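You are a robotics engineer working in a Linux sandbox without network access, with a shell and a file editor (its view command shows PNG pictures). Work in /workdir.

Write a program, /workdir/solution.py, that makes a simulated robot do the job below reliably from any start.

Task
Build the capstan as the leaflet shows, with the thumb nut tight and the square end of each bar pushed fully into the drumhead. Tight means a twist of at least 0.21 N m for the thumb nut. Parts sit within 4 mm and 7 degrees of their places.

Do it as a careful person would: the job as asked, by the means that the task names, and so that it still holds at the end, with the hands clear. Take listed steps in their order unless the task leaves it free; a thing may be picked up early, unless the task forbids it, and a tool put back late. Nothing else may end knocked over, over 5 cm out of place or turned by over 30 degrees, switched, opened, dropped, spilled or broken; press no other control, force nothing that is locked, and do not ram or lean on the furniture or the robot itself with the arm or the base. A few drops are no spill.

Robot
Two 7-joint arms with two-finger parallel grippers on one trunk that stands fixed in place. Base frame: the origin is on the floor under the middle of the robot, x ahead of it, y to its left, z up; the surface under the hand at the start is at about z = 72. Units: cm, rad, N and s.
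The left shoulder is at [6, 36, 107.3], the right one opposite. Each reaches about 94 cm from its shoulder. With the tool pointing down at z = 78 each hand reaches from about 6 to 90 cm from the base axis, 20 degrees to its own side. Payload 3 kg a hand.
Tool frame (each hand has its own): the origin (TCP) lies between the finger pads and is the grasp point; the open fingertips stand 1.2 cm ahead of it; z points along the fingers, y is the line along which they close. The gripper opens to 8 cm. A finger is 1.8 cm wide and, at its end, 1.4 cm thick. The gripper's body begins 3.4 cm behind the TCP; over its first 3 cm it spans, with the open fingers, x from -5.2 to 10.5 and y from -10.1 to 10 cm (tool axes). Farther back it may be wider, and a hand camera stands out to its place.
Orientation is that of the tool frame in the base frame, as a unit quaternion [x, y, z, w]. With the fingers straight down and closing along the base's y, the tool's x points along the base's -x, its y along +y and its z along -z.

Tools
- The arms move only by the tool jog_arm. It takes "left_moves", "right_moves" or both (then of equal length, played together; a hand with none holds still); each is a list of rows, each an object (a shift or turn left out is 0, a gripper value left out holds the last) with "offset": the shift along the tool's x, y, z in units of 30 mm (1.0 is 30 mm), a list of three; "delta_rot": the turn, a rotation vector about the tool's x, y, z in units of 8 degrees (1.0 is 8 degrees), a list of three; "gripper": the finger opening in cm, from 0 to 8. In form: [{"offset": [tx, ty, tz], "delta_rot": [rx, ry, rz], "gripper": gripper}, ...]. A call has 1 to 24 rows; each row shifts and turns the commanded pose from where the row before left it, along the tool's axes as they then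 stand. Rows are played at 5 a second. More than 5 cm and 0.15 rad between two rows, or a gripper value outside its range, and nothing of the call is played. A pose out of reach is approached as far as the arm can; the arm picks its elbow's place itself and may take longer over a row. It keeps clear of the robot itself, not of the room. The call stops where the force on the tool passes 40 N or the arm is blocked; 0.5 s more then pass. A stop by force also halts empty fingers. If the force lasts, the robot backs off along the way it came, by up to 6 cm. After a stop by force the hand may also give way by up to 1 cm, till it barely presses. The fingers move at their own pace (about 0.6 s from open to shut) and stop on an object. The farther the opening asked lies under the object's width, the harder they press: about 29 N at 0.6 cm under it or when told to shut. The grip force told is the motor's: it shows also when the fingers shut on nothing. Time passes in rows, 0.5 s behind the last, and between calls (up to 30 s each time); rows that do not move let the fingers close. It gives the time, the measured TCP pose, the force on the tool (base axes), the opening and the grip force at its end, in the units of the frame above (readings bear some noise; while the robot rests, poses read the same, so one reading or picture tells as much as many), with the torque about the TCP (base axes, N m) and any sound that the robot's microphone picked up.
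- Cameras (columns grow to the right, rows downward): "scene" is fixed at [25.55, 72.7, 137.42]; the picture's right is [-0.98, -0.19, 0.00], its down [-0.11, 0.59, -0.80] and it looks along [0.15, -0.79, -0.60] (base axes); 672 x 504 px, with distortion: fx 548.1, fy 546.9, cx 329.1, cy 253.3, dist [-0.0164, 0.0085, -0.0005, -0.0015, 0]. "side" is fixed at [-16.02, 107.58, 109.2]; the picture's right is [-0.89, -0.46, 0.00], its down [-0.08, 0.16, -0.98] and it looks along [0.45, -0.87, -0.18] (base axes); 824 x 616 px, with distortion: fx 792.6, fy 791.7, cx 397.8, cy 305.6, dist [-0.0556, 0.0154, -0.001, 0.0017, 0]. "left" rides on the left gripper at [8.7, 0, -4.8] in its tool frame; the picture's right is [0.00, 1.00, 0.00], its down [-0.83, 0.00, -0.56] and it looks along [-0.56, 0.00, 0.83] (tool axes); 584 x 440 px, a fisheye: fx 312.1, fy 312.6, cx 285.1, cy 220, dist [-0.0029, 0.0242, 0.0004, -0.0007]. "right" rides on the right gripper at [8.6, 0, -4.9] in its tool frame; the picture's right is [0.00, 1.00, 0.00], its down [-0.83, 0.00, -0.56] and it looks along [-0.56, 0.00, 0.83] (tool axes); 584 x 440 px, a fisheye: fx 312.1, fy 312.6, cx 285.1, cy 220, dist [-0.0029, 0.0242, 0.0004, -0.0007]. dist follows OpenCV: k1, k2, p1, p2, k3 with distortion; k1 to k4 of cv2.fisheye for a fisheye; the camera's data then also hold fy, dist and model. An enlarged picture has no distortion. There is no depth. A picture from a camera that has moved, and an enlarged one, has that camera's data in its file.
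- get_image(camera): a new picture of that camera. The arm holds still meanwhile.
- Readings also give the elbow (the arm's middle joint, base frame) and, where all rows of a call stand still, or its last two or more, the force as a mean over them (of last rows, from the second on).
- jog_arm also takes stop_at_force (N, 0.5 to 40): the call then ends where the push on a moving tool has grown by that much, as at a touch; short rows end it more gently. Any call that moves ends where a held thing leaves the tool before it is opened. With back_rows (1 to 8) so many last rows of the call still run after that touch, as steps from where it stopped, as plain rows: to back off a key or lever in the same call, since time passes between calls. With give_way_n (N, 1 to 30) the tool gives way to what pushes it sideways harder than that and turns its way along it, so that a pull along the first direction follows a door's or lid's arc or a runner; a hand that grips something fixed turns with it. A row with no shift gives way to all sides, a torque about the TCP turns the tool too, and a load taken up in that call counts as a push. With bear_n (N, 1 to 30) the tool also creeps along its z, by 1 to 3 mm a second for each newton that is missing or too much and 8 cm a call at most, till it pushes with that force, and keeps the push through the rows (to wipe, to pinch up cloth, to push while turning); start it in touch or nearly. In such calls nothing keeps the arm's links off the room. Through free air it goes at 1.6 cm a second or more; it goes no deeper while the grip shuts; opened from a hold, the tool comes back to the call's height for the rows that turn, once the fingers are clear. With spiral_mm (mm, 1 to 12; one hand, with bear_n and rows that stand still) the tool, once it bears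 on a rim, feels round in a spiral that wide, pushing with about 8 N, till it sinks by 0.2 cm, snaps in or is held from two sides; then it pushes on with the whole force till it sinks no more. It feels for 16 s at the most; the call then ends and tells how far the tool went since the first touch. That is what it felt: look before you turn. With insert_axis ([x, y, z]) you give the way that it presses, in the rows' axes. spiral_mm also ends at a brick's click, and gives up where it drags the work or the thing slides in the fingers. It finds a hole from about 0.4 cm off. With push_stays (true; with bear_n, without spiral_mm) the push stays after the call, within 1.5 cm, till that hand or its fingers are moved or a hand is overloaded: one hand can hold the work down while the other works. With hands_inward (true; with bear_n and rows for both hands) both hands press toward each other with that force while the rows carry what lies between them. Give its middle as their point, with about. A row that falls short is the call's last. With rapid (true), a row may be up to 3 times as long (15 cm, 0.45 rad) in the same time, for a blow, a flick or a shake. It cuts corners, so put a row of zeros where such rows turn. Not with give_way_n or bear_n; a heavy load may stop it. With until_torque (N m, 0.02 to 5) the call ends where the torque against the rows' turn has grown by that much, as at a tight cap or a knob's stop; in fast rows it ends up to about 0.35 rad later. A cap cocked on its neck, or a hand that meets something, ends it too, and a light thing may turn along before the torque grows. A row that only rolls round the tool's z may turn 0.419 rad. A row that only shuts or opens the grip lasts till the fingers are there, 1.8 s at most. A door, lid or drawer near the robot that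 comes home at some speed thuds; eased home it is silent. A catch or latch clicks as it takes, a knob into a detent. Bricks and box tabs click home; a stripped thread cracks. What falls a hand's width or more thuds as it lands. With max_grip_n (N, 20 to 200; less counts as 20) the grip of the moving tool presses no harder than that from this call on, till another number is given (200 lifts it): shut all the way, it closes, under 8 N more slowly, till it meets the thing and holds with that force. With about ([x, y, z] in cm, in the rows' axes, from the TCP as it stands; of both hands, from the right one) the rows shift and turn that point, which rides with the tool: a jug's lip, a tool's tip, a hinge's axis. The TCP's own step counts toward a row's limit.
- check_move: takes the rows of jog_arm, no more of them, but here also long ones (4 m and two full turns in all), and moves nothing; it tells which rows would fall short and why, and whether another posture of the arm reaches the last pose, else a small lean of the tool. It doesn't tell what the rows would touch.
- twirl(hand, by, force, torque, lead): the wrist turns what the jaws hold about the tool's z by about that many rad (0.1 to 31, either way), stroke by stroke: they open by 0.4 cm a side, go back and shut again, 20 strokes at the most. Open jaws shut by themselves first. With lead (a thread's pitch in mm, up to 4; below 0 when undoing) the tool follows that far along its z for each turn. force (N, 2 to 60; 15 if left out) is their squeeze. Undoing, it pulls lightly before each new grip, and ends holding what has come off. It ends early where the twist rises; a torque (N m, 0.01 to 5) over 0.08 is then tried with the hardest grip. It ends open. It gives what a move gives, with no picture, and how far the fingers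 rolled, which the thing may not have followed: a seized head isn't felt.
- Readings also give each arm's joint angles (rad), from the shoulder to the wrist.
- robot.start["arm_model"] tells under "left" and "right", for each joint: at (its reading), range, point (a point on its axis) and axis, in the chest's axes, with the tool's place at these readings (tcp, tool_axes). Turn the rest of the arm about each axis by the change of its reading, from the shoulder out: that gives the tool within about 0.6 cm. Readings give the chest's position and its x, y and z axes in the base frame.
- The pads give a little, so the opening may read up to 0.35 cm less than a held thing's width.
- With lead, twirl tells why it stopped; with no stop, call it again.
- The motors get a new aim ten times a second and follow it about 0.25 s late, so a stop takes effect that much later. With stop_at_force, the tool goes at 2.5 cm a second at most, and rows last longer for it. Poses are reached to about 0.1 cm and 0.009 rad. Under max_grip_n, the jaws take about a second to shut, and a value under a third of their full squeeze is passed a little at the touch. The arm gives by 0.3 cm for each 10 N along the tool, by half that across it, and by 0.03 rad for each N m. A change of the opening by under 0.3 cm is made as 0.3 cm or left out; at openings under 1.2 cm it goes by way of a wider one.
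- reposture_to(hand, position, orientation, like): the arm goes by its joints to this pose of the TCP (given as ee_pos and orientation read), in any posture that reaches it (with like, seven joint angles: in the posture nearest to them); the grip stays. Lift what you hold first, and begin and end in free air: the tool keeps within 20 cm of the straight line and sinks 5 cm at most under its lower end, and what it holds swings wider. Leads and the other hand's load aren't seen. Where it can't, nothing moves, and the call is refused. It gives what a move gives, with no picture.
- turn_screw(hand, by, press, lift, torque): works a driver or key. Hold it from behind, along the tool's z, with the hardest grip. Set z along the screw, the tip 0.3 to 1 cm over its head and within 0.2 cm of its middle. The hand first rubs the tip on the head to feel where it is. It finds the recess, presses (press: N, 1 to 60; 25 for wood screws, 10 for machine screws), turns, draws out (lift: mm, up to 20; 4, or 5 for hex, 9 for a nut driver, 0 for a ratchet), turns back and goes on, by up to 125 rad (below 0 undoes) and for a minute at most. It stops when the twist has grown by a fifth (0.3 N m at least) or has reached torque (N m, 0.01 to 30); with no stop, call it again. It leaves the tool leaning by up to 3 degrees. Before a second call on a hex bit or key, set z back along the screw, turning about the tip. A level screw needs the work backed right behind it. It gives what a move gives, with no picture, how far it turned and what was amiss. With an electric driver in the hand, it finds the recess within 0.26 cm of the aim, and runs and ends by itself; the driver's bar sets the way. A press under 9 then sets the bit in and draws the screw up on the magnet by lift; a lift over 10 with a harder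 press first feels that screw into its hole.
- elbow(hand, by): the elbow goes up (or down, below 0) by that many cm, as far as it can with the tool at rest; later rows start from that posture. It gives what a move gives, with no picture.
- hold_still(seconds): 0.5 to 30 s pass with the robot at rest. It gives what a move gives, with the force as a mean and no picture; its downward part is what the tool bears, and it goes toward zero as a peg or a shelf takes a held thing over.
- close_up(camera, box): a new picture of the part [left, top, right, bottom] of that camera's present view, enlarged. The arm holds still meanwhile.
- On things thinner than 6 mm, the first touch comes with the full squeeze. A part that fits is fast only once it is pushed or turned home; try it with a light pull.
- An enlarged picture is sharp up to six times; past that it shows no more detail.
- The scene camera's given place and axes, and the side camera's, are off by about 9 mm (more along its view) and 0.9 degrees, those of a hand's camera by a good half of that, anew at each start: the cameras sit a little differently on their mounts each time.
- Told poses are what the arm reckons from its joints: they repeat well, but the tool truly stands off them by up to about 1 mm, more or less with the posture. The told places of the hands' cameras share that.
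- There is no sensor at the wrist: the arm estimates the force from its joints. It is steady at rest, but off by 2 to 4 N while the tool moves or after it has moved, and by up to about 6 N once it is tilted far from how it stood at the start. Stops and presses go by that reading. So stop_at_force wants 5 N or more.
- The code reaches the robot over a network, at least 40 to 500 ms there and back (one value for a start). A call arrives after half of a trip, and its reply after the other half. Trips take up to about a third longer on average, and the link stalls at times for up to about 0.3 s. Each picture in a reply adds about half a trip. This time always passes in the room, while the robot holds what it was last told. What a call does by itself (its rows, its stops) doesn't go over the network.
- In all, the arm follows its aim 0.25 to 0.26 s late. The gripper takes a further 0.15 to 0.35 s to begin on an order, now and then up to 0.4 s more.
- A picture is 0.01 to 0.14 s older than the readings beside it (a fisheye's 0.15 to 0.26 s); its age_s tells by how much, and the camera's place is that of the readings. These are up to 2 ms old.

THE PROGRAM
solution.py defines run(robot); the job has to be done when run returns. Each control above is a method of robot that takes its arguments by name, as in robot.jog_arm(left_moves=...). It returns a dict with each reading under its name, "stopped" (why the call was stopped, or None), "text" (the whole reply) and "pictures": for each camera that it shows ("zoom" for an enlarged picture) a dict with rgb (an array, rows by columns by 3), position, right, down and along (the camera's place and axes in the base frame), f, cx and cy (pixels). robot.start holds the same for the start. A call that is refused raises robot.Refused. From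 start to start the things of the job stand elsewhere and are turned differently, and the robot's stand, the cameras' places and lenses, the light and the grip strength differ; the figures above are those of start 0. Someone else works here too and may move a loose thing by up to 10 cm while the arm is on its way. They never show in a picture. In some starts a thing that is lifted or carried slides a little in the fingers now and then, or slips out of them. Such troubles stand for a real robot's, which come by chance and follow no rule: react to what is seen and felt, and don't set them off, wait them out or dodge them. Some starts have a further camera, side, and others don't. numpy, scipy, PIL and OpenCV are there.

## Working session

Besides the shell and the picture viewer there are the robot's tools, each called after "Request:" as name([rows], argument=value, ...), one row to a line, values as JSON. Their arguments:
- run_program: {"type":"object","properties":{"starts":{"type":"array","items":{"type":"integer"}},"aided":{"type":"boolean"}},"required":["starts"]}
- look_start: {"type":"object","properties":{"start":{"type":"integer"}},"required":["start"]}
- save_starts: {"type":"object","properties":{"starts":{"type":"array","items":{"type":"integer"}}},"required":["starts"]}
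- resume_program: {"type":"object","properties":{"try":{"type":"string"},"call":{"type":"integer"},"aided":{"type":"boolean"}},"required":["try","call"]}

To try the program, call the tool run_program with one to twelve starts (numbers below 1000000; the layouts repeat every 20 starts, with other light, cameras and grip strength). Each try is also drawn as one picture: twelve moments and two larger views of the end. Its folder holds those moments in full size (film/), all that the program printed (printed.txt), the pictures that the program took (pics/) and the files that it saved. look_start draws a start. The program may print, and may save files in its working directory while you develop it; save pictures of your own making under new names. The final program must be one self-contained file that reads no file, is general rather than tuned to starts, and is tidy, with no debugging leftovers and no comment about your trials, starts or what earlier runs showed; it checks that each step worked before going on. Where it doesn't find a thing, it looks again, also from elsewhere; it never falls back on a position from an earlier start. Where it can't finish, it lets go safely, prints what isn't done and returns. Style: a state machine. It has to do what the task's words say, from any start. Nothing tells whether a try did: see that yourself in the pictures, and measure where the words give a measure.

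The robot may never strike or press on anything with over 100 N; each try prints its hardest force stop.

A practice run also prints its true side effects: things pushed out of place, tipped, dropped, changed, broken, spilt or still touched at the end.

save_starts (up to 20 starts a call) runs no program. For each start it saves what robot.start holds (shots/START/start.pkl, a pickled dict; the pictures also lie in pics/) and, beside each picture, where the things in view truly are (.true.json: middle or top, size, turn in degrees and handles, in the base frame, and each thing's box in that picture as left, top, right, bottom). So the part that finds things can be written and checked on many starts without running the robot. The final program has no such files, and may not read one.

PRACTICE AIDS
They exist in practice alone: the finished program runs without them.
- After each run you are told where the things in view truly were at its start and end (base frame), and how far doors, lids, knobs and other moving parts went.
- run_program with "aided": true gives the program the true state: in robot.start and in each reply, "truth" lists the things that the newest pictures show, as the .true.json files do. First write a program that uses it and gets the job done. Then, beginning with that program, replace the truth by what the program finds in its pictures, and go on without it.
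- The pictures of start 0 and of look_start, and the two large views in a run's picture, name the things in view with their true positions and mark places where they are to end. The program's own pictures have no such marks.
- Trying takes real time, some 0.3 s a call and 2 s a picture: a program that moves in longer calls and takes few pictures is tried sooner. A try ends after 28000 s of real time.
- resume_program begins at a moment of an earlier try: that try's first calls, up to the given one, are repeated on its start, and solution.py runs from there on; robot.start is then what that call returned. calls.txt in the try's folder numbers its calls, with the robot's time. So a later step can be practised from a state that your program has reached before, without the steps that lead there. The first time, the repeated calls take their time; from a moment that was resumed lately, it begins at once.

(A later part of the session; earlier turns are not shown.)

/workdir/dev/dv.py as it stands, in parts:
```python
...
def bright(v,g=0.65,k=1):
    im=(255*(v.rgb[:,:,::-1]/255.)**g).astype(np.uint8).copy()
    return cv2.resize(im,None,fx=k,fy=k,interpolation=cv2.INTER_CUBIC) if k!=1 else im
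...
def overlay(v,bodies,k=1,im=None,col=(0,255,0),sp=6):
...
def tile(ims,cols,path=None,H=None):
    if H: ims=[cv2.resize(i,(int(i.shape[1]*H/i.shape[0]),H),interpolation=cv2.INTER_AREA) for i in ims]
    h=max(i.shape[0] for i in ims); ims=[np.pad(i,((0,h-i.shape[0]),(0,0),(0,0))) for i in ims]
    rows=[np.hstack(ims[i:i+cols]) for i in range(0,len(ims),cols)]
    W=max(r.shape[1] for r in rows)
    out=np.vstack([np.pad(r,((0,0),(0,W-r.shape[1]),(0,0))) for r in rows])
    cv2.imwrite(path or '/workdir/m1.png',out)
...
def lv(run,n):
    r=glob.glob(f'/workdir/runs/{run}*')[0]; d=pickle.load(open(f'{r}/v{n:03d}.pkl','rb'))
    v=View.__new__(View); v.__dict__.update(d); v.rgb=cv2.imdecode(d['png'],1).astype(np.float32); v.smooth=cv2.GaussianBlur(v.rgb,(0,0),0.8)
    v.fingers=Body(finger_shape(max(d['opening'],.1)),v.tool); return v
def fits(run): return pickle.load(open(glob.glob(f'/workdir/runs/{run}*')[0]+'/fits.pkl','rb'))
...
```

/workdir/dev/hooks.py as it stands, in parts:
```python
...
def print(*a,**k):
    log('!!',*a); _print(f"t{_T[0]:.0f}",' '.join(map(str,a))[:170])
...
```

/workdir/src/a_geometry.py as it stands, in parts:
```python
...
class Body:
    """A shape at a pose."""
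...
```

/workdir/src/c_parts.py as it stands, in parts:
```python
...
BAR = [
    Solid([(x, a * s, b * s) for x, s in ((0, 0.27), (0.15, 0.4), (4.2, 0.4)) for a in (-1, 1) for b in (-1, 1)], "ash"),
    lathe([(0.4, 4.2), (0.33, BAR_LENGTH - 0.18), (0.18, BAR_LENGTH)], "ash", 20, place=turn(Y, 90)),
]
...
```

```bash
cd /workdir; cat src/g_grips.py; sed -n 1,250p src/h_job.py
```

```text
# ----------------------------------------------------------------------------
# Ways to hold the parts
# ----------------------------------------------------------------------------

class Grip:
    """The tool's pose in the part's frame, the width between the pads and how little the grip is liked."""

    def __init__(self, tool, width, cost=0.0):
        self.tool, self.width, self.cost = tool, width, cost


SPARE_OPENING = 1.4

# Grips with which a part can be put in its place.
FITTING_GRIPS = {
    WHELPS: [Grip(stance((1.17, 0, WHELP_HEIGHT), 180, -6), 0.8)],
    DRUMHEADS: [Grip(stance((0, 0, DRUM_TOP + 1.4 + abs(tilt) / 140), yaw, tilt), 4.2, abs(tilt) / 15)
                for yaw in range(0, 360, 30) for tilt in (0, 15, -15)],
    NUTS: [Grip(stance((0, 0, 1.4), yaw), 2.72, abs(wrap(yaw - 15, 30)) / 50) for yaw in np.arange(0, 360, 7.5)],
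    BARS: [Grip(stance((3.9, 0, height), 180, tilt), 0.8, cost)
           for height, tilt, cost in ((0.37, 0, 0.0), (0.92, 0, 0.3), (0.7, 8, 0.6), (1.0, 8, 0.8))],
}

# Further grips, to move a part to where it can be taken better.
MOVING_GRIPS = {
    WHELPS: [Grip(stance((0.85, side * 0.95, 5.55), side * 90, -40), 1.67, 0.5) for side in (-1, 1)],
    DRUMHEADS: [],
    NUTS: [Grip(stance((0, 0, 1.8), yaw), 2.72, 0.3) for yaw in np.arange(0, 360, 7.5)],
    BARS: [Grip(stance((3.4, 0, 0.92), 0), 0.8, 0.4)],
}


def hindrance(hand, bench, tool, width, others):
    """How awkward it is to stand at a pose with the fingers open round a width."""
    opening = width + SPARE_OPENING
    lowest = hand.lowest(tool, opening)
    if tool[2, 2] > -0.5 or lowest < TABLE_LEVEL + 0.1:
        return OUT_OF_REACH
    room = hand.room(tool, opening, others if lowest > MAT_LEVEL + 0.1 else [*others, bench.mat])
    return OUT_OF_REACH if room < 0.05 else 1 - room + hand.arm.strain(tool) + hand.reluctance(tool[:3, 3])


def easiest_turn(hand, seat, place, hold):
    """Of the yaws that a part may have in its place, the one that points the tool away from the shoulder."""
    bearing = hand.arm.bearing(seat[:3, 3])
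    return min(place.turns, key=lambda yaw: abs(wrap(yaw_of(seat @ turn(Z, yaw) @ inverse(hold)) - bearing)))


def fitting_strain(hand, bench, place, grip):
    """How awkward it is to bring a part to its place in that grip."""
    seat = bench.seat(place) @ shift(HOLE_DEPTH + 0.6 if place.kind is BARS else 0)
    return hand.arm.strain(seat @ turn(Z, easiest_turn(hand, seat, place, inverse(grip.tool))) @ grip.tool)


def best_fitting(hands, bench, place, part, others):
    """(cost, hand, grip) of the best way to take a part and put it straight in its place."""
    ways = [(OUT_OF_REACH, None, None)]
    for hand in hands if place.kind is not NUTS or angle_between(part.pose[:3, 2], Z) < 10 else ():
        for grip in FITTING_GRIPS[place.kind]:
            tool = part.pose @ grip.tool
            cost = grip.cost + hindrance(hand, bench, tool, grip.width, others)
            if cost < OUT_OF_REACH:
                cost += abs(wrap(yaw_of(tool) - hand.arm.bearing(part.position))) / 400 + hand.arm.stretch(tool) / 200
                cost += fitting_strain(hand, bench, place, grip)
            ways.append((cost, hand, grip))
    return min(ways, key=lambda way: way[0])


def free_spot(bench, kind, others):
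    """A point on the mat, near the robot and the barrel, with room for a part and the fingers."""
    margin = kind.radius + 1.5
    spots = np.stack(np.meshgrid(*(np.arange(a + margin, b - margin) for a, b in zip(*bench.bounds))), -1)
    spots = spots.reshape(-1, 2)
    taken = np.concatenate([carry(body.pose, solid.wire)[:, :2] for body in others for solid in body.shape])
    room = cKDTree(taken).query(spots)[0] - kind.radius
    return spots[np.argmax(np.minimum(room, 4.0) - 0.05 * np.linalg.norm(spots - (45, 0), axis=1))]


def rests_for(hands, bench, place, others):
    """(cost of fitting it from there, pose) for ways to stand a part on a free spot, the best first."""
    kind = place.kind
    where = shift(*free_spot(bench, kind, others))
    yaws = range(0, 360, 30) if len(place.turns) == 1 else (0, 15)
    rests = [Body(kind.shape, where @ body.pose) for body in resting(kind.shape, UPRIGHT, yaws)]
    return sorted(((best_fitting(hands, bench, place, rest, others)[0], rest.pose) for rest in rests), key=lambda way: way[0])


def best_move(hands, bench, place, part, others):
    """(hand, grip, rest) to set a part down upright where it can be taken for fitting; None if there is no way."""
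    rests = rests_for(hands, bench, place, [*others, part])
    takes = [(grip.cost + hindrance(hand, bench, part.pose @ grip.tool, grip.width, others), hand, grip)
             for hand in hands for grip in FITTING_GRIPS[place.kind] + MOVING_GRIPS[place.kind]]
    best, way = OUT_OF_REACH, None
    for take, hand, grip in sorted(takes, key=lambda item: item[0]):
        for fitting, rest in rests:
            if take + fitting < best:
                cost = take + fitting + hindrance(hand, bench, rest @ grip.tool, grip.width, others)
                if cost < best:
                    best, way = cost - 0.2, (hand, grip, rest)
    return way


def best_rest(hands, hand, bench, place):
    """The best pose in which to stand the part that a hand holds."""
    others = bench.things()
    return min(rests_for(hands, bench, place, others), key=lambda way: way[0] + hindrance(
        hand, bench, way[1] @ inverse(hand.load.pose), hand.grip.width, others))[1]


def sits_well(hand, bench, place, tool):
    """Whether the hand can put its part home with the tool at that pose; the nut must also turn true."""
    off = untwist(hand.grip.tool @ hand.load.pose)
    if place.kind is NUTS and (np.hypot(*off[:2]) > 0.15 or abs(off[2]) > 0.2 or np.hypot(*off[3:5]) > 0.07):
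        return False
    return (hand.grip in FITTING_GRIPS[place.kind] and hand.room(tool, hand.opening, bench.built()) > 0.03
            and hand.arm.strain(tool) < OUT_OF_REACH)


# ----------------------------------------------------------------------------
# The job
# ----------------------------------------------------------------------------

class State(Enum):
    FIND_BARREL = auto()
    CALIBRATE = auto()
    SURVEY = auto()
    CHOOSE = auto()
    MEASURE = auto()
    GRASP = auto()
    CARRY = auto()
    SET_DOWN = auto()
    SEAT_WHELP = auto()
    SEAT_DRUMHEAD = auto()
    START_NUT = auto()
    TIGHTEN_NUT = auto()
    PUSH_BAR = auto()
    CHECK = auto()
    INSPECT = auto()
    RECOVER = auto()
    GIVE_UP = auto()
    FINISH = auto()


FITTING_STATES = {WHELPS: State.SEAT_WHELP, DRUMHEADS: State.SEAT_DRUMHEAD, NUTS: State.START_NUT, BARS: State.PUSH_BAR}

# Where the wide pictures are taken from: ahead of and beside the mat's middle, and the tilt.
LOOKOUTS = ((0, 0, 25), (-8, -6, 25), (6, 6, 10), (-8, 6, 10), (6, -6, 25))

# How a part may have slid between the fingers, in the tool frame.
SLIDES = [shift(x, 0, z) @ turn(Y, pitch) for x, z, pitch in (
    (0.5, 0, 0), (-0.5, 0, 0), (0, 0.4, 0), (0, 0.8, 0), (0, 0, 8), (0, 0, -8), (0, 0.3, 16), (0, 0.3, -16))]

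NUT_TORQUE, NUT_LEAD = 0.3, 1.25
WORTH_A_MOVE = 3.0
MOST_TROUBLES = 12


class Job:
    """The state machine; each state is the method of its name and returns the next state."""

    def __init__(self, robot):
        readings = dict(robot.start)
        self.hands = [Hand(robot, readings, side) for side in ("left", "right")]
        self.hand = self.hands[0]
        self.bench = self.place = self.part = self.rest = self.retreat = None
        self.views, self.letdowns = [], []
        self.troubles = self.overviews = self.moves = 0

    def run(self, state=State.FIND_BARREL):
        while state is not None:
            try:
                state = getattr(self, state.name.lower())()
            except Trouble as trouble:
                print(f"{state.name}: {trouble}")
                self.troubles += 1
                state = State.RECOVER if self.troubles < MOST_TROUBLES else State.GIVE_UP

    # ---- moving and looking ----

    def use(self, hand):
        """Make a hand the working one, and park the other."""
        if hand is not self.hand:
            self.hand.park()
            self.hand = hand
        next(other for other in self.hands if other is not hand).park()
        return hand

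    def overview(self, x, y):
        """A wide picture from each hand; each new call takes them from somewhere else."""
        ahead, aside, tilt = LOOKOUTS[self.overviews % len(LOOKOUTS)]
        self.overviews += 1
        for hand in sorted(self.hands, key=lambda hand: hand.arm.sign * hand.pose[1, 3]):
            lookout = stance((x + ahead, y + aside + 19 * hand.arm.sign, 106), 0, tilt)
            hand.travel(hand.over(lookout, FREE_LEVEL), opening=None if hand.load else 8)
        return [hand.look() for hand in self.hands]

    def look_at(self, point, swerve, radius):
        """An enlarged picture of a point, taken from swerve degrees beside the arm's own direction."""
        hand = self.hand
        yaw = hand.arm.bearing(point) + swerve * hand.arm.sign
        tools = [(abs(more) / 30 + abs(tilt + 8) / 30, hand.camera_stance(point, yaw + more, tilt, 24))
                 for tilt in (-8, 8, 25) for more in (0, 20, -20, -40)]
        _, tool = min(tools, key=lambda item: item[0] + 4 * hand.arm.strain(item[1]))
        hand.travel(tool, opening=8)
        return hand.look(point + radius * np.r_[np.eye(3), -np.eye(3)])

    def sight_load(self):
        """Measure how the part sits in the fingers."""
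        hand = self.hand
        part = hand.held
        view = hand.look(np.r_[part.points + 0.8, part.points - 0.8])
        around = [view.fingers, *self.bench.built()]
        if refit([view], part, around, (0.15, 0.04, 0.15, 0.5, 2, 0.7), SLIDES, view.tool) < 0.25:
            raise Trouble("the part is not seen in the fingers")
        hand.load.pose = inverse(view.tool) @ part.pose
        return view

    def sight_barrel(self):
        """Measure where the barrel stands, as the working hand sees it."""
        hand, bench = self.hand, self.bench
        view = hand.look(bench.barrel.points)
        if not bench.track_barrel([view], [view.fingers, *([hand.held] if hand.load else [])], 0.5):
            raise Trouble("the barrel is no longer where it was")
        return view

    # ---- getting to know the bench ----

    def find_barrel(self):
        views = self.overview(54, 0)
        mat = find_mat(views)
        barrel = search_barrel(views, mat, [])
        self.bench = Bench(barrel, mat)
        self.overviews = 0
        return State.CALIBRATE

    def calibrate(self):
        """Find how each camera truly sits on its hand, from pictures all round the barrel."""
        barrel = self.bench.barrel
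        for hand in self.hands[::-1]:
            self.use(hand)
            point = barrel.position + 3 * Z
            views = []
            for yaw, tilt in ((80, -8), (80, 25), (0, 25), (0, -8), (-80, -8), (-80, 25), (-160, 20), (-160, 0)):
                tool = hand.camera_stance(point, hand.arm.bearing(point) + yaw * hand.arm.sign, tilt, 25)
                if hand.arm.strain(tool) < 1.5 and len(views) < 6:
                    hand.travel(tool)
                    views.append(hand.look(barrel.points))
            if calibrate_camera(hand, views, barrel) < 0.6:
                self.bench = None
                raise Trouble(f"the pictures from the {hand.side} hand do not agree")
        return State.SURVEY

    def survey(self):
        """Look over the bench for the barrel and the loose parts."""
        bench = self.bench
        views = self.overview(*bench.mat.middle[:2])
        if self.place is None:
            bench.mat = find_mat(views)
        bench.follow_barrel(views)
        bench.take_stock(views)
        return State.CHOOSE

    # ---- taking a part ----

    def choose(self):
        """Pick the next place of the leaflet, a part for it and the hand that looks at that part."""
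        bench = self.bench
        empty = [place for place in bench.places if not place.filled]
        if not empty:
            return State.FINISH
        kind = empty[0].kind
        places, parts = [place for place in empty if place.kind is kind], bench.loose[kind]
        if not parts:
            return State.SURVEY if self.overviews < 2 * len(LOOKOUTS) else State.GIVE_UP
        grip = FITTING_GRIPS[kind][0]
        puts = np.array([[fitting_strain(hand, bench, place, grip) for place in places] for hand in self.hands])
        takes = np.array([[np.exp(hand.arm.stretch(stance(part.middle, 0)) / 8 - 8) + hand.reluctance(part.middle)
                           for part in parts] for hand in self.hands])
        costs = np.minimum(puts[:, :, None], 2 * WORTH_A_MOVE) + takes[:, None, :]
        doubts = [sum(np.linalg.norm(part.middle - point) < 2.5 for point in self.letdowns) for part in parts]
        pairs = zip(*linear_sum_assignment(costs.min(0) + 10 * np.array(doubts)))
        row, column = min(pairs, key=lambda pair: 100 * doubts[pair[1]] + np.linalg.norm(
            parts[pair[1]].middle - bench.barrel.position))
        self.place, self.part = places[row], parts[column]
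        self.use(self.hands[np.argmin(takes[:, column])])
        return State.MEASURE

    def measure(self):
        """Find the chosen part's pose from two sides."""
        bench, part, kind = self.bench, self.part, self.place.kind
        others, point = bench.things(but=part), part.middle
        first = -25 * (sum(np.linalg.norm(point - letdown) < 2.5 for letdown in self.letdowns) % 3)
        self.views = []
        for swerve in (first, first + 75):
            self.views.append(self.look_at(point, swerve, kind.radius + 2.5))
            if not guess_poses(self.views, kind, point, bench.built()):
                return self.forget_part()
        share, found = locate(self.views, kind, point, bench.built(), others)
        if share < kind.enough:
            return self.forget_part()
        part.pose, part.shape = found.pose, found.shape
        bench.loose[kind] = [body for body in bench.loose[kind]
                             if body is part or np.linalg.norm((body.middle - part.middle)[:2]) > 1.5]
        if kind is BARS:
            part.pose = max((part.pose @ turn(X, roll) for roll in range(0, 360, 90)), key=lambda place: place[2, 2])
        return State.GRASP

    def forget_part(self):
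        """The part isn't where it was thought to be, so others may have moved too."""
        self.letdowns.append(self.part.middle)
        self.bench.loose[self.place.kind].remove(self.part)
        return State.CHOOSE

    def grasp(self):
        """Take the part so that it can be fitted, or else so that it can be set down better."""
        bench, part, kind = self.bench, self.part, self.place.kind
        others = bench.things(but=part)
        cost, hand, grip = best_fitting(self.hands, bench, self.place, part, others)
        move = best_move(self.hands, bench, self.place, part, others) if cost > WORTH_A_MOVE + 2 * self.moves else None
        self.rest = None
        if move:
            hand, grip, self.rest = move
        elif cost >= OUT_OF_REACH:
            self.letdowns.append(part.middle)
            raise Trouble(f"the {kind.name} cannot be taken as it lies")
        self.use(hand)
        hand.travel(part.pose @ grip.tool @ shift(z=-3.5), opening=grip.width + 3.5)
        view = hand.look(part.points)
        around = [view.fingers, *others]
        fit([view, *self.views], part, around, (0.2, 0.2, 0.2, 2, 2, 2), 0.4)
        if fit([view], part, around, (0.08, 0.08, 0.03, 0.1, 0.1, 0.1), 0.2) < 0.7 * kind.enough:
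            raise Trouble(f"the {kind.name} is no longer where it was")
        tool = part.pose @ grip.tool
        hand.go(tool @ shift(z=-2.2), opening=grip.width + SPARE_OPENING)
        if hand.feel(tool, 10):
            raise Trouble("the fingers met something")
        load = Body(kind.shape, inverse(hand.pose) @ part.pose)
        hand.set_fingers(0)
        if abs(hand.opening - grip.width) > 0.3:
            raise Trouble(f"the fingers missed the {kind.name}")
        if kind is NUTS and clearance(part, [bench.barrel]) < 0 and part.position[2] > MAT_LEVEL + KEY_TOP:
            self.unscrew_nut()
        hand.load, hand.grip = load, grip
        bench.loose[kind].remove(part)
        if part.shape is WHELP_IN_HOLDER:
            bench.stands.append(Body(HOLDER, part.pose))
        if kind is BARS and clearance(part, bench.built()) < 0:
            hand.go(part.pose @ shift(HOLE_DEPTH + 0.5) @ grip.tool, step=0.4)
        hand.go(shift(z=2) @ hand.aim, step=1.0)
        return State.SET_DOWN if move else State.CARRY

    def unscrew_nut(self):
        """Take off a nut that sits on the stud without being tight."""
        hand = self.hand
        for _ in range(4):
            if "come off" in str(hand.call("twirl", hand=hand.side, by=-20, force=25, lead=-NUT_LEAD)):
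                return
        raise Trouble("the thumb nut does not come off")

    # ---- putting it in its place ----

    def tool_for(self, offset):
        """The tool pose that has the held part at an offset from its place."""
        hand, seat = self.hand, self.bench.seat(self.place)
        return seat @ offset @ turn(Z, easiest_turn(hand, seat, self.place, hand.load.pose)) @ inverse(hand.load.pose)
```

```bash
cd /workdir; sed -n 250,470p src/h_job.py; cat dev/hooks.py dev/dv.py dev/res.py dev/build.sh dev/holds.py dev/sub.py
```

```text
    def gap(self):
        """Where the held part is, in the frame of its place."""
        return carry(inverse(self.bench.seat(self.place)), self.hand.held.position)

    def approach(self, *offsets):
        """Bring the held part through the offsets from its place; the last is where to back out to."""
        tools = [self.tool_for(offset) for offset in offsets]
        self.hand.go(*tools[:-1], tools[-1], step=1.5)
        self.retreat = tools[-1]

    def insert(self, goal):
        """Press the held part down to the goal; where it catches, feel round for the opening."""
        hand = self.hand
        hand.feel(self.tool_for(goal), 10, 0.2)
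        if self.gap()[2] > 0.25:
            wiggle = [hand.held.pose @ turn(Z, yaw) @ inverse(hand.load.pose) for yaw in (0, 1.5, 3, 1.5, 0, -1.5, -3, -1.5, 0)]
            hand.play(wiggle, bear_n=12)
        if self.gap()[2] > 0.25:
            hand.feel(self.tool_for(goal), 14, 0.2)
        if self.gap()[2] > 0.25:
            hand.play([hand.aim] * 3, bear_n=12, spiral_mm=3, insert_axis=(-hand.pose[2, :3]).tolist())
        if self.gap()[2] > 0.25:
            raise Trouble(f"the {self.place.kind.name} does not go in")

    def let_go(self, spare):
        hand = self.hand
        hand.load = self.retreat = None
        hand.set_fingers(hand.opening + spare)
        hand.go(hand.aim @ shift(z=-2.5), step=1.0)

    def carry(self):
        """Bring the part to where its place is in view, and see that it still sits well enough in the fingers."""
        hand, kind = self.hand, self.place.kind
        lookouts = {WHELPS: [shift(1.0)], DRUMHEADS: [shift()], NUTS: [shift()],
                    BARS: [shift(HOLE_DEPTH + 1.0, aside) for aside in (2.2, -2.2)]}[kind]
        lookout = min((self.tool_for(offset) for offset in lookouts), key=hand.arm.stretch)
        back = {DRUMHEADS: 7.0, NUTS: 3.0}.get(kind, 0.0)
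        hand.travel(hand.over(pose(back * unit(lookout[:3, 0] * (-1, -1, 0))) @ lookout, FREE_LEVEL))
        self.views = [self.sight_load(), self.sight_barrel()]
        self.rest = None
        return FITTING_STATES[kind] if sits_well(hand, self.bench, self.place, self.tool_for(UPRIGHT)) else State.SET_DOWN

    def set_down(self):
        """Stand the held part on a free spot of the mat, to take it anew."""
        hand, bench, kind = self.hand, self.bench, self.place.kind
        self.moves += 1
        if self.rest is None:
            self.rest = best_rest(self.hands, hand, bench, self.place)
        hand.travel(shift(z=2) @ self.rest @ inverse(hand.load.pose))
        self.sight_load()
        tool = self.rest @ inverse(hand.load.pose)
        hand.go(shift(z=0.6) @ tool, step=1.0)
        hand.feel(tool, 6, 0.15)
        self.part, self.rest = hand.held, None
        bench.loose[kind].append(self.part)
        self.let_go(SPARE_OPENING)
        return State.MEASURE

    def seat_whelp(self):
        self.hand.go(self.tool_for(shift(1.0, 0, 2.0)))
        self.sight_load()
        self.sight_barrel()
        self.approach(shift(0.3, 0, 1.8), shift(-0.02, 0, 1.6))
        self.insert(shift(-0.02))
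        self.let_go(0.65)
        return State.CHECK

    def seat_drumhead(self):
        """The bar holes show how the hexagon inside is turned."""
        hand = self.hand
        turned, strength = hole_yaw(self.views[:1], hand.held, [])
        if strength < 0.02:
            raise Trouble("the bar holes of the drumhead are not seen")
        hand.load.pose = hand.load.pose @ turn(Z, turned)
        hand.go(self.tool_for(shift(z=5.5)), step=2.5)
        self.sight_load()
        self.approach(shift(z=4.4))
        self.insert(UPRIGHT)
        self.let_go(1.8)
        return State.CHECK

    def start_nut(self):
        """Set the nut lightly on the end of the stud."""
        self.hand.go(self.tool_for(shift(z=2.0)), step=2.5)
        self.sight_load()
        self.approach(shift(z=1.3))
        for _ in range(2):
            self.hand.feel(self.tool_for(UPRIGHT), 6, 0.15)
            if self.gap()[2] < 0.9:
                return State.TIGHTEN_NUT
        raise Trouble("the thumb nut does not go onto the stud")

    def tighten_nut(self):
        """Run the nut down until the twist reaches the torque."""
        hand = self.hand
        hand.load = self.retreat = None
        for _ in range(4):
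            stopped = hand.call("twirl", hand=hand.side, by=20, force=25, torque=NUT_TORQUE, lead=NUT_LEAD)
            if stopped:
                break
        self.place.tight = "rose to the torque" in str(stopped)
        if not self.place.tight:
            raise Trouble("the thumb nut does not come tight")
        self.let_go(1.0)
        return State.CHECK

    def push_bar(self):
        """Push the square end into its hole; where it butts against the rim, try a little higher or lower."""
        hand = self.hand
        self.bench.find_holes(self.views[1], [hand.held])
        self.approach(shift(HOLE_DEPTH + 0.8, 0, 3.0), shift(HOLE_DEPTH + 0.8), shift(HOLE_DEPTH + 0.5, 0, 0.08))
        for aside, up in ((0, 0.08), (0, 0.25), (0, -0.1), (0, 0.42), (0.2, 0.15), (-0.2, 0.15), (0, -0.27)):
            hand.go(self.tool_for(shift(HOLE_DEPTH + 0.35, aside, up)), step=0.4)
            goal = self.tool_for(shift(-0.4, aside, up))
            before = np.inf
            while self.gap()[0] < before - 0.1:
                before = self.gap()[0]
                hand.feel(goal, 6, 0.14)
                goal = pose(-(self.gap()[0] + 0.4) * self.bench.seat(self.place)[:3, 0]) @ hand.aim
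                if self.gap()[0] < 0.1:
                    break
            if self.gap()[0] < 0.45:
                self.let_go(1.0)
                return State.CHECK
        raise Trouble("the bar does not go in")

    # ---- checking, and getting out of trouble ----

    def check(self):
        """See that the part stays in its place once it has been let go."""
        hand, bench, place = self.hand, self.bench, self.place
        hand.go(hand.aim @ shift(z=-3.0), opening=hand.opening + 3)
        view = hand.look(np.r_[Body(place.kind.shape, bench.seat(place)).points, bench.barrel.points])
        place.filled = True
        if not bench.track_barrel([view], [view.fingers], 0.5) or not place.is_met_by(bench.occupant(place, [view]), bench):
            return State.INSPECT
        self.troubles = self.overviews = self.moves = 0
        for each in self.hands:
            each.doubt = 0.0
        step_done = all(other.filled for other in bench.places if other.kind is place.kind)
        return State.INSPECT if step_done and place.kind in (WHELPS, BARS) else State.CHOOSE

    def inspect(self):
        """Look the capstan over from two sides; a part that isn't home is taken out and fitted again."""
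        bench, kind = self.bench, self.place.kind
        point = bench.barrel.position + (9 if kind in (BARS, NUTS) else 6) * Z
        self.use(min(self.hands, key=lambda hand: hand.arm.stretch(stance(point, 0))))
        self.views = [self.look_at(point, swerve, 13 if kind is BARS else 9) for swerve in (55, -45)]
        if not bench.track_barrel(self.views, [], 0.5):
            raise Trouble("the barrel is no longer where it was")
        if kind is BARS:
            bench.find_holes(self.views[1], [])
        astray = []
        for place in bench.places:
            if place.kind is kind:
                part = bench.occupant(place, self.views)
                place.filled = place.is_met_by(part, bench)
                if part and not place.filled:
                    astray.append((place, part))
        for self.place, self.part in astray:
            bench.loose[kind].append(self.part)
        if astray:
            self.troubles += 1
            return State.GRASP if self.troubles < MOST_TROUBLES else State.GIVE_UP
        return State.CHOOSE if all(place.filled for place in bench.places if place.kind is kind) else State.SURVEY

    def back_off(self):
        hand = self.hand
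        retreat, self.retreat = self.retreat, None
        if hand.load is None:
            hand.set_fingers(hand.opening + 1)
            hand.go(hand.aim @ shift(z=-2.0), step=1.0)
        elif retreat is not None:
            hand.go(retreat, step=0.5)

    def recover(self):
        """Back away and look where the barrel is; go on with the part if it is still held, or else take stock anew."""
        if self.bench is None:
            return State.FIND_BARREL
        if self.place is None:
            return State.SURVEY
        self.hand.doubt += 0.5
        self.back_off()
        self.bench.follow_barrel(self.overview(*self.bench.mat.middle[:2]))
        self.use(self.hand)
        if self.hand.load is None:
            return State.INSPECT
        self.rest = None
        return State.CARRY if self.troubles % 3 else State.SET_DOWN

    def give_up(self):
        """Put down what is held and say what is left to do."""
        for step in (self.back_off, self.set_down, self.finish):
            try:
                if self.hand.load or step == self.finish:
                    step()
            except Trouble as trouble:
                print(f"GIVE_UP: {trouble}")
        places = self.bench.places if self.bench else leaflet_places()
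        print("Not done:", ", ".join(place.name for place in places if not place.filled))
        return None

    def finish(self):
        self.hand.park()
        self.use(self.hand)
        return None


def run(robot):
    Job(robot).run()

# ---- development hooks ----
import pickle as _pk, time as _time
def stance_angles(tool): return Rotation.from_matrix((tool @ DOWN)[:3, :3]).as_euler('ZXY', degrees=True)
np.set_printoptions(precision=2, suppress=True, linewidth=200)
_print=print; _LOG=open('log.txt','a')
def log(*a): _print(*a,file=_LOG,flush=True)
def print(*a,**k):
    log('!!',*a); _print(f"t{_T[0]:.0f}",' '.join(map(str,a))[:170])
_N=[0]; _C=[0]; _T0=_time.time(); _T=[0]
_look=Hand.look
def _look2(self,points=None):
    v=_look(self,points); _C[0]+=1; _N[0]+=1; v.n=_N[0]
    d={k:x for k,x in v.__dict__.items() if k not in('smooth','rgb','fingers')}; d['opening']=self.opening; d['side']=self.side; d['t']=self.readings['t']
    d['png']=cv2.imencode('.png',v.rgb.astype(np.uint8))[1]
    _pk.dump(d,open(f'v{v.n:03d}.pkl','wb')); log(f'  look v{v.n:03d}',self.side,'wide' if points is None else 'zoom'); return v
Hand.look=_look2
_call=Hand.call
def _call2(self,control,**a):
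    r='?'
    try: r=_call(self,control,**a); return r
    finally:
        R=self.readings; s=self.side; _T[0]=R['t']
        if not (r or '').startswith('refused'): _C[0]+=1
        rows=a.get(s+'_moves',[]); opt={k:(np.round(x,2).tolist() if isinstance(x,(list,float)) else x) for k,x in a.items() if 'moves' not in k and k not in('hand','position','orientation','like')}
        log(f"    t{R['t']} #{_C[0]} {s[0]} {control[:5]} {len(rows)} {opt if opt else ''} p{self.pose[:3,3]} a{stance_angles(self.pose).round(1)} F{self.reading('ft_force').round(0)} M{self.reading('moment')} w{self.opening} j{np.degrees(self.reading('joint angles')).round().astype(int).tolist()}".replace(', ',' '), (r or '').replace('the force on the tool changed by as much as was asked','TOUCH').split('; the comm')[0][:150])
        txt=R.get('text','')
        if control not in('jog_arm','reposture_to') or 'sound' in txt or 'heard' in txt or 'spiral_mm' in a or 'bear_n' in a or r=='?':
            txt=' | '.join(l for l in txt.split('\n') if l and not l.startswith(('left_','right_','chest','t:')))[:600]
            if txt: log('      TEXT',txt)
Hand.call=_call2
_fit=fit; _F=[]; _Q=[0]
def _name(body): return next((n for n,s in globals().items() if s is body.shape),'?')
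def _note(views,body,p0,r,tag=''):
    _F.append((_name(body),[getattr(v,'n',0) for v in views],p0,body.pose,r)); _pk.dump(_F,open('fits.pkl','wb'))
    d=untwist(inverse(p0)@body.pose)
    log(f'  {tag}fit#{len(_F)-1} {_name(body)} {[getattr(v,"n",0) for v in views]} share {r:.2f} at {body.position} d {d[:3]} {np.degrees(d[3:]).round(1)}')
def fit(views,body,others,spread,reach,pivot=None,**k):
    p0=body.pose; r=_fit(views,body,others,spread,reach,pivot,**k)
    if not _Q[0]: _note(views,body,p0,r)
    return r
_refit=refit
def refit(views,body,*a,**k):
    p0=body.pose; _Q[0]=1; r=_refit(views,body,*a,**k); _Q[0]=0; _note(views,body,p0,r,'re'); return r
_locate=locate
def locate(views,*a):
    _Q[0]=1; r,b=_locate(views,*a); _Q[0]=0
    if b: _note(views,b,b.pose,r,'locate '); log('   located',_name(b),b.middle,'yaw',round(heading(b.pose[:3,0])),'up',b.pose[2,:3])
    return r,b
_hy=hole_yaw
def hole_yaw(*a):
    r=_hy(*a); log('   holes',r); return r
_bf=best_fitting; _bm=best_move
def best_move(*a):
    _Q[0]=1; r=_bm(*a); _Q[0]=0; log('   move',r and (r[0].side,untwist(r[1].tool),untwist(r[2]))); return r
def best_fitting(*a):
    r=_bf(*a)
    if not _Q[0]: log('   way',round(r[0],2),r[1] and (r[1].side,r[2].tool[:3,3],stance_angles(r[2].tool)))
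    return r
_ARM=[None]; _ainit=Arm.__init__
def _ainit2(self,start,side): _ARM[0]=start['arm_model']; _ainit(self,start,side)
Arm.__init__=_ainit2
_sl=Job.sight_load
def _sl2(self):
    v=_sl(self); d=untwist(self.hand.grip.tool@self.hand.load.pose); log('   hold',d[:3],np.degrees(d[3:]).round(1)); return v
Job.sight_load=_sl2
_feel=Hand.feel
def _feel2(self,*a):
    r=_feel(self,*a)
    if self.load and _JOB[0].place: log('   gap',_JOB[0].gap())
    return r
Hand.feel=_feel2
_JOB=[None]
_play=Hand.play
def _play2(self,*a,**k):
    r=_play(self,*a,**k)
    if 'bear_n' in k and self.load: log('   gap',_JOB[0].gap())
    return r
Hand.play=_play2
def _save(self,name):
    b=self.bench
    if b is None: return
    def pb(x): return x and (_name(x),x.pose)
    st=dict(arm=_ARM[0],barrel=b.barrel.pose,mat=b.mat.points,places=[(p.name,p.where,p.filled,p.tight) for p in b.places],stands=[pb(x) for x in b.stands],
            loose={k.name:[pb(x) for x in v] for k,v in b.loose.items()},hands=[(h.mount,h.aim,h.white,{k:v for k,v in h.lens.__dict__.items() if k not in('rgb','smooth')},pb(h.load),h.grip and h.load and (FITTING_GRIPS[self.place.kind]+MOVING_GRIPS[self.place.kind]).index(h.grip)) for h in self.hands],
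            t=self.hands[0].readings['t'],place=self.place and self.place.name,hand=self.hands.index(self.hand),state=name,rest=self.rest,retreat=self.retreat,part=pb(self.part))
    _pk.dump(st,open(f"state_{_C[0]}.pkl",'wb'))
def _wrap(name):
    f=getattr(Job,name)
    def g(self):
        _JOB[0]=self
        log('STATE',name,'t',self.hands[0].readings['t'],'call',_C[0],'real',round(_time.time()-_T0),'cpu',round(_time.process_time()),self.place and self.place.name,self.hand.side, self.part.middle if name=='measure' else '')
        if name in('choose','carry','recover','set_down','inspect','tighten_nut','check'): _save(self,name)
        r=f(self)
        if name=='survey':
            for kind,bodies in self.bench.loose.items(): log('  ',kind.name,[(b.middle.round(1).tolist(),round(heading(b.pose[:3,0])),round(float(b.pose[2,2]),1)) for b in bodies])
        if name=='calibrate': log('   mounts',[h.mount[:3,3] for h in self.hands],self.bench.barrel.position,self.bench.bounds)
        return r
    setattr(Job,name,g)
for _s in State: _wrap(_s.name.lower())
def restore(robot,path):
    st=_pk.load(open(path,'rb')); pic=dict(rgb=np.zeros((2,2,3)),right=X,down=Y,along=Z,position=X,f=1,cx=1,cy=1)
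    class Fake: start={**robot.start,'arm_model':st['arm'],'pictures':{s:pic for s in('left','right')}}
    job=Job(Fake); _C[0]=int(path.split('_')[-1][:-4])
    mk=lambda x: x and Body(globals()[x[0]],x[1])
    b=job.bench=Bench(Body(BARREL,st['barrel']),Body([Solid(st['mat'],'mat')],np.eye(4)))
    for p in b.places:
        for n,w,f,t in st['places']:
            if n==p.name: p.where,p.filled,p.tight=w,f,t
        if p.name==st['place']: job.place=p
    for h,(m,aim,white,lens,load,grip) in zip(job.hands,st['hands']):
        h.robot=robot; h.lens.__dict__.update(lens); h.mount,h.aim,h.white,h.load=m,aim,white,mk(load)
        if load: h.grip=(FITTING_GRIPS[job.place.kind]+MOVING_GRIPS[job.place.kind])[grip]
    b.stands=[mk(x) for x in st['stands']]
    b.loose={k:[mk(x) for x in st['loose'].get(k.name,[])] for k in (DRUMHEADS,WHELPS,BARS,NUTS)}
    job.hand=job.hands[st['hand']]; job.rest,job.retreat,job.part=st['rest'],st['retreat'],mk(st['part'])
    job.first=State[st['state'].upper()]; _JOB[0]=job
    return job
import sys,glob,pickle,json,os
import numpy as np,cv2
np.set_printoptions(precision=3,suppress=True,linewidth=200)
for f in sorted(glob.glob('/workdir/src/[a-y]_*.py')): exec(compile(open(f).read(),f,'exec'))
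def load(path,err=np.eye(4)):
    d=pickle.load(open(path,'rb')); v=View(list(d['pictures'].values())[0]); v.pose=v.pose@err; v.reply=d; return v
def loadpic(png,err=np.eye(4)):
    c=json.load(open(png[:-4]+'.json')); c['rgb']=cv2.imread(png)[:,:,::-1]; v=View(c); v.pose=v.pose@err; return v
def bright(v,g=0.65,k=1):
    im=(255*(v.rgb[:,:,::-1]/255.)**g).astype(np.uint8).copy()
    return cv2.resize(im,None,fx=k,fy=k,interpolation=cv2.INTER_CUBIC) if k!=1 else im
def dots(im,px,col,k=1,r=0):
    for u in np.atleast_2d(px):
        if np.all(np.abs(u)<1e4): cv2.circle(im,(int(((u[0]+.5)*k-.5)*8),int(((u[1]+.5)*k-.5)*8)),max(4,r*8),col,-1,cv2.LINE_AA,3)
def overlay(v,bodies,k=1,im=None,col=(0,255,0),sp=6):
    if im is None: im=bright(v,k=k)
    for b in bodies:
        e=carry(inverse(b.pose),v.eye)
        for s in b.shape:
            p,t=s.outline(e,b.pose[2,:3],sp*np.linalg.norm(e-s.middle)/v.focal[0])
            if not len(p): continue
            P=carry(b.pose,p); d=np.linalg.norm(P-v.eye,axis=1)
            ok=cast(bodies,v.eye,unit(P-v.eye))[0]>d-0.1
            dots(im,v.project(P[ok]),col,k)
    return im
def tile(ims,cols,path=None,H=None):
    if H: ims=[cv2.resize(i,(int(i.shape[1]*H/i.shape[0]),H),interpolation=cv2.INTER_AREA) for i in ims]
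    h=max(i.shape[0] for i in ims); ims=[np.pad(i,((0,h-i.shape[0]),(0,0),(0,0))) for i in ims]
    rows=[np.hstack(ims[i:i+cols]) for i in range(0,len(ims),cols)]
    W=max(r.shape[1] for r in rows)
    out=np.vstack([np.pad(r,((0,0),(0,W-r.shape[1]),(0,0))) for r in rows])
    cv2.imwrite(path or '/workdir/m1.png',out)
def truth(s):
    th={}
    for f in glob.glob(f'/workdir/shots/{s}/pics/*.true.json'):
        for t in json.load(open(f))['things']: th[(t['name'],tuple(t['centre']))]=t
    return list(th.values())
def true_bodies(things):
    out=[]
    for t in things:
        c=np.array(t['centre']); R=turn(Z,t['yaw']); n=t['name']
        if n=='capstan barrel': out.append(('barrel',Body(BARREL,pose(c)@R@shift(z=-5.85))))
        if n=='capstan whelp': out.append(('whelp',Body(WHELP,pose(c)@R@shift(-1.08,0,-2.9))))
        if n=='capstan bar': out.append(('bar',Body(BAR,pose(c)@R@shift(-5.2))))
        if n=='drumhead': out.append(('drum',Body(DRUMHEAD,pose(c)@R@shift(z=-1.62))))
        if n=='thumb nut': out.append(('nut',Body(NUT,pose(c)@R@shift(z=-.9))))
    return out
def lv(run,n):
    r=glob.glob(f'/workdir/runs/{run}*')[0]; d=pickle.load(open(f'{r}/v{n:03d}.pkl','rb'))
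    v=View.__new__(View); v.__dict__.update(d); v.rgb=cv2.imdecode(d['png'],1).astype(np.float32); v.smooth=cv2.GaussianBlur(v.rgb,(0,0),0.8)
    v.fingers=Body(finger_shape(max(d['opening'],.1)),v.tool); return v
def fits(run): return pickle.load(open(glob.glob(f'/workdir/runs/{run}*')[0]+'/fits.pkl','rb'))
def show(run,ns,cols=3,H=440,path=None,raw=False,g=0.65):
    try: F=fits(run)
    except Exception: F=[]
    ims=[]
    for n in ns:
        v=lv(run,n); im=bright(v,g); best={}
        for name,vs,p0,p1,r in F:
            key=(name,tuple(np.round(p1[:2,3]/2.5)))
            if n in vs and name!='?' and r>=best.get(key,(0,))[0]: best[key]=(r,Body(globals()[name],p1))
        if not raw:
            for r,b in best.values(): overlay(v,[b],im=im,sp=9,col=(0,255,0) if r>.55 else (0,0,255))
        cv2.putText(im,str(n),(5,25),0,0.8,(255,255,255),2); ims.append(im)
    tile(ims,cols,path,H)
def diag(v,body,others,g=0.6,k=1,mag=6):
    im=bright(v,g,k); p,n,st=expected_edges(v,body,others); px=v.project(carry(body.pose,p))
    off,good=find_edges(v,px,n,st,6.0)
    for u,nn,o,gd in zip(px,n,off,good):
        dots(im,u,(0,255,0) if gd and abs(o)<1.5 else (0,255,255) if gd else (255,0,255),k,1)
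        if gd: cv2.line(im,tuple(np.int32(u*k*8)),tuple(np.int32((u+mag*o*nn)*k*8)),(255,255,255),1,cv2.LINE_AA,3)
    return im

def run(robot):
    job=restore(robot,'/workdir/runs/029_start20/state_289.pkl')
    h=job.hand
    for i in range(4):
        r=h.call("twirl", hand=h.side, by=-20, force=25, lead=-NUT_LEAD)
        print(i,r,h.opening,h.pose[:3,3],h.readings['text'][-300:].replace('\n',' | '))
        if r or h.opening<3: break
    h.go(shift(z=2)@h.aim,step=1.0); print(h.opening,h.reading('ft_force'))
#!/bin/sh
# usage: build.sh [extra files]
cd /workdir; cat src/[a-y]_*.py "$@" > solution.py; python3 -c "import ast;ast.parse(open('/workdir/solution.py').read())"; wc -l solution.py
import re,glob,sys
for f in sorted(glob.glob(f'/workdir/runs/{sys.argv[1]}*/log.txt')):
    L=open(f).read().split('\n'); n=0; big=0
    for i,l in enumerate(L):
        if l.startswith('   hold'):
            v=[float(x) for x in re.findall(r'-?\d+\.\d*',l)]; n+=1
            m=re.search(r'refit#(\d+) (\w+) \[(\d+)\] share (\S+).* d (.*)',L[i-1])
            d=[float(x) for x in re.findall(r'-?\d+\.\d*',m[5])]
            if max(map(abs,d[:3]))>0.17 or max(map(abs,d[3:5]))>2: print(f.split('/')[-2],m[1],m[2],m[3],m[4],d,l.strip())
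    print(f.split('/')[-2],n,'sightings')
def sub(f,a,b,n=1):
    f='/workdir/'+f; s=open(f).read(); assert s.count(a)>=1,(f,a); assert n!=1 or s.count(a)==1,(f,a,s.count(a)); open(f,'w').write(s.replace(a,b))
```

```bash
cd /workdir; python3 dev/holds.py 031 | grep -v "^031_start.. [0-9]* sight" | cut -c1-200
```

```text
031_start20 103 BAR 99 0.31 [-0.06, 0.03, -0.36, 0.1, -0.0, 0.1] hold [-0.03 -0.06 -0.3 ] [-0.3  0.1  0.2]
031_start23 27 WHELP 36 0.82 [0.09, -0.04, -0.37, -0.0, -0.6, 0.1] hold [ 0.12  0.02 -0.38] [ 0.1 -0.8  0.1]
031_start23 47 WHELP 54 0.66 [0.01, 0.03, -0.32, 0.2, 0.1, 0.1] hold [-0.04 -0.02 -0.24] [-0.2 -0.1 -0.1]
031_start23 119 BAR 105 0.41 [0.08, 0.01, -0.53, 0.0, -7.7, -0.1] hold [ 0.07  0.03 -0.57] [-0.3 -7.7 -0.3]
031_start23 143 BAR 125 0.46 [-0.48, 0.0, 0.05, -0.0, -0.9, -0.1] hold [-0.43  0.03 -0.58] [-0.3 -9.6 -0.2]
031_start25 192 BAR 167 0.36 [-0.04, -0.01, -0.4, 0.0, -0.0, 0.5] hold [-0.12 -0.08 -0.37] [-0.3 -0.   0.7]
031_start25 197 BAR 171 0.44 [0.14, 0.01, -0.57, -0.0, -7.7, 0.4] hold [ 0.02 -0.08 -0.94] [-0.3 -7.8  1.1]
031_start25 202 BAR 175 0.43 [0.14, -0.0, -0.54, -0.1, -7.7, 0.0] hold [ 0.23 -0.08 -1.45] [ -0.4 -15.5   1.1]
031_start25 209 BAR 181 0.42 [-0.48, 0.02, 0.12, -0.1, -0.3, -0.3] hold [-0.26 -0.07 -1.46] [ -0.4 -15.8   0.8]
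031_start26 25 WHELP 31 0.77 [0.05, 0.0, -0.45, 0.1, 0.1, -0.0] hold [ 0.07 -0.03 -0.5 ] [-0.1  0.   0.3]
031_start26 70 WHELP 68 0.49 [0.52, 0.02, -0.04, 0.2, -0.1, 0.1] hold [0.5  0.   0.09] [0.1 0.3 0.3]
031_start26 92 WHELP 84 0.70 [0.24, -0.04, 0.02, -0.5, -1.2, -0.3] hold [ 0.41 -0.03  0.02] [-0.2 -1.7 -0.1]
031_start26 104 WHELP 96 0.70 [-0.27, 0.09, 0.02, 0.4, -1.2, 0.0] hold [-0.26  0.1  -0.03] [ 0.3 -1.1  0.1]
031_start26 116 WHELP 108 0.52 [-0.5, 0.06, 0.18, 0.2, 0.2, -0.1] hold [-0.44  0.09  0.28] [0.1 0.3 0.1]
031_start26 120 WHELP 112 0.74 [0.38, -0.05, -0.01, -0.3, 0.4, -0.2] hold [-0.06  0.03  0.26] [-0.2  0.6 -0.1]
031_start26 122 WHELP 114 0.42 [-0.39, 0.05, 0.01, 0.1, -0.4, -0.1] hold [-0.46  0.09  0.27] [-0.   0.2 -0.2]
031_start26 126 WHELP 118 0.74 [0.32, -0.04, 0.01, -0.0, 0.9, 0.1] hold [-0.14  0.05  0.28] [-0.   1.1 -0.1]
031_start26 142 WHELP 134 0.84 [-0.04, -0.02, -0.32, -0.2, 0.2, -0.1] hold [ 0.03 -0.   -0.29] [ 0.1 -0.  -0. ]
031_start26 156 WHELP 148 0.84 [-0.25, 0.03, -0.25, 0.2, 1.3, 0.1] hold [-0.28  0.03 -0.24] [ 0.   2.  -0.2]
031_start27 70 DRUMHEAD 70 0.66 [-0.05, -0.02, -0.25, -0.6, -0.3, -0.0] hold [-0.06  0.04 -0.28] [-0.3 -0.1  0.3]
031_start27 94 BAR 90 0.30 [0.01, 0.05, -0.84, 0.1, -0.0, -0.1] hold [-0.   -0.06 -0.79] [-0.1  0.   0.2]
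031_start27 99 BAR 94 0.32 [0.11, -0.01, -0.58, 0.0, -8.2, 0.3] hold [ 0.11 -0.07 -1.37] [-0.1 -8.1  0.5]
031_start30 29 WHELP 38 0.85 [0.08, 0.01, -0.28, 0.1, -1.0, 0.1] hold [ 0.1  -0.01 -0.32] [-0.2 -1.4  0.1]
031_start30 86 BAR 84 0.65 [0.01, -0.01, -0.37, 0.0, -1.8, 0.2] hold [ 0.03  0.01 -0.41] [-0.3 -2.   0. ]
031_start31 144 BAR 127 0.67 [-0.04, -0.03, 0.49, -0.0, 5.7, 0.3] hold [ 0.03 -0.02  0.51] [-0.2  6.8  0.2]
031_start32 27 WHELP 36 0.91 [0.05, 0.07, -0.32, 0.1, -0.8, 0.0] hold [ 0.04 -0.02 -0.33] [-0.1 -1.   0. ]
031_start39 168 BAR 141 0.62 [0.52, -0.0, 0.05, 0.0, -0.8, 0.1] hold [0.55 0.02 0.01] [ 0.2 -1.   0.1]
031_start39 205 BAR 175 0.73 [-0.48, -0.0, -0.01, -0.0, -0.3, 0.0] hold [0.02 0.02 0.21] [0.2 2.8 0. ]
```

```bash
cd /workdir; grep -n "STATE\|!!\|hold\|gap" runs/031_start28/log.txt | sed -n '/push_bar/,$p' | head -90 | cut -c1-170
```

```text
468:STATE push_bar t 580.1 call 270 real 665 cpu 51 bar 4 right 
474:   gap [ 0.1  -0.03  0.02]
477:STATE check t 593.0 call 275 real 677 cpu 52 bar 4 right 
482:STATE choose t 594.1 call 277 real 679 cpu 52 bar 4 right 
483:STATE measure t 594.1 call 277 real 679 cpu 52 bar 2 right [ 52.67 -18.89  73.3 ]
494:STATE grasp t 605.0 call 285 real 686 cpu 53 bar 2 right 
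506:STATE carry t 620.0 call 293 real 696 cpu 53 bar 2 right 
511:   hold [0.04 0.   0.14] [0.2 0.4 0. ]
514:STATE push_bar t 626.0 call 297 real 704 cpu 54 bar 2 right 
520:   gap [0.02 0.07 0.06]
523:STATE check t 639.1 call 302 real 719 cpu 54 bar 2 right 
528:STATE inspect t 640.2 call 304 real 721 cpu 54 bar 2 right 
544:STATE survey t 652.1 call 310 real 728 cpu 54 bar 2 left 
552:!! SURVEY: the barrel is not in view
553:STATE recover t 659.3 call 315 real 734 cpu 55 bar 2 left 
562:!! RECOVER: the barrel is not in view
563:STATE recover t 666.6 call 321 real 739 cpu 55 bar 2 left 
575:STATE inspect t 678.8 call 328 real 747 cpu 56 bar 2 left 
589:STATE survey t 686.4 call 332 real 753 cpu 57 bar 2 left 
600:STATE choose t 692.6 call 336 real 758 cpu 58 bar 2 left 
602:STATE measure t 696.1 call 337 real 760 cpu 58 bar 3 right [ 44.32 -19.2   73.3 ]
612:STATE grasp t 705.8 call 344 real 766 cpu 59 bar 3 right 
624:STATE carry t 721.0 call 352 real 776 cpu 59 bar 3 right 
629:   hold [ 0.05  0.02 -0.08] [ 0.1 -0.4 -0.1]
632:STATE push_bar t 725.2 call 356 real 782 cpu 60 bar 3 right 
638:   gap [0.29 0.07 0.1 ]
640:   gap [0.04 0.09 0.11]
643:STATE check t 739.3 call 362 real 800 cpu 60 bar 3 right 
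648:STATE choose t 740.9 call 364 real 801 cpu 60 bar 3 right 
649:STATE measure t 740.9 call 364 real 801 cpu 60 bar 5 right [ 57.14 -19.25  73.3 ]
660:STATE grasp t 752.0 call 372 real 808 cpu 61 bar 5 right 
672:STATE carry t 766.8 call 380 real 820 cpu 61 bar 5 right 
677:   hold [-0.03 -0.03  0.03] [ 0.2 -0.4  0. ]
680:STATE push_bar t 770.2 call 384 real 826 cpu 62 bar 5 right 
686:   gap [ 0.02 -0.07  0.03]
689:STATE check t 783.4 call 389 real 839 cpu 62 bar 5 right 
694:STATE choose t 785.0 call 391 real 841 cpu 62 bar 5 right 
695:STATE measure t 785.0 call 391 real 841 cpu 62 bar 6 right [ 40.03 -19.15  73.3 ]
706:STATE grasp t 797.8 call 399 real 849 cpu 63 bar 6 right 
718:STATE carry t 813.5 call 407 real 858 cpu 64 bar 6 right 
723:   hold [ 0.07 -0.02 -0.01] [ 0.1 -0.4  0.1]
726:STATE push_bar t 818.4 call 411 real 865 cpu 64 bar 6 right 
732:   gap [ 2.27 -0.02  0.07]
734:   gap [ 2.28 -0.02  0.08]
737:   gap [ 2.41 -0.07  0.31]
739:   gap [ 2.4  -0.07  0.3 ]
742:   gap [-0.01 -0.08 -0.  ]
745:STATE check t 840.1 call 422 real 892 cpu 64 bar 6 right 
750:STATE choose t 841.7 call 424 real 893 cpu 65 bar 6 right 
751:STATE measure t 841.7 call 424 real 893 cpu 65 bar 1 right [ 35.73 -18.97  73.3 ]
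762:STATE grasp t 856.1 call 432 real 902 cpu 66 bar 1 right 
774:STATE carry t 872.4 call 440 real 911 cpu 66 bar 1 right 
782:   hold [ 0.13 -0.01  0.04] [ 0.1 -0.6  0.1]
785:STATE push_bar t 883.0 call 447 real 924 cpu 67 bar 1 right 
791:   gap [2.26 0.06 0.  ]
793:   gap [0.04 0.03 0.01]
796:STATE check t 897.2 call 453 real 937 cpu 67 bar 1 right 
801:STATE inspect t 898.8 call 455 real 939 cpu 67 bar 1 right 
817:STATE choose t 911.3 call 461 real 947 cpu 68 bar 1 left 
818:STATE finish t 911.3 call 461 real 947 cpu 68 bar 1 left 
```

```bash
cd /workdir; cat > dev/t33.py <<'E'
exec(open('/workdir/dev/dv.py').read())
ims=[]
for run,k in (('031_start20',103),('031_start27',94),('031_start30',86),('031_start25',192)):
    name,vs,p0,p1,r=fits(run)[k]; v=lv(run,vs[0]); im=bright(v,0.6)
    ims.append(im.copy())
    overlay(v,[Body(BAR,p0)],im=im,col=(0,255,0),sp=9); overlay(v,[Body(BAR,p1)],im=im,col=(0,0,255),sp=9); ims.append(im)
    print(v.rgb.shape,v.focal)
tile(ims,4,H=440)
E
python3 dev/t33.py
```

```text
(584, 584, 3) [490.3 490.3]
(584, 584, 3) [453.4 453.4]
(584, 584, 3) [422.1 422.1]
(584, 584, 3) [342.6 342.6]
```

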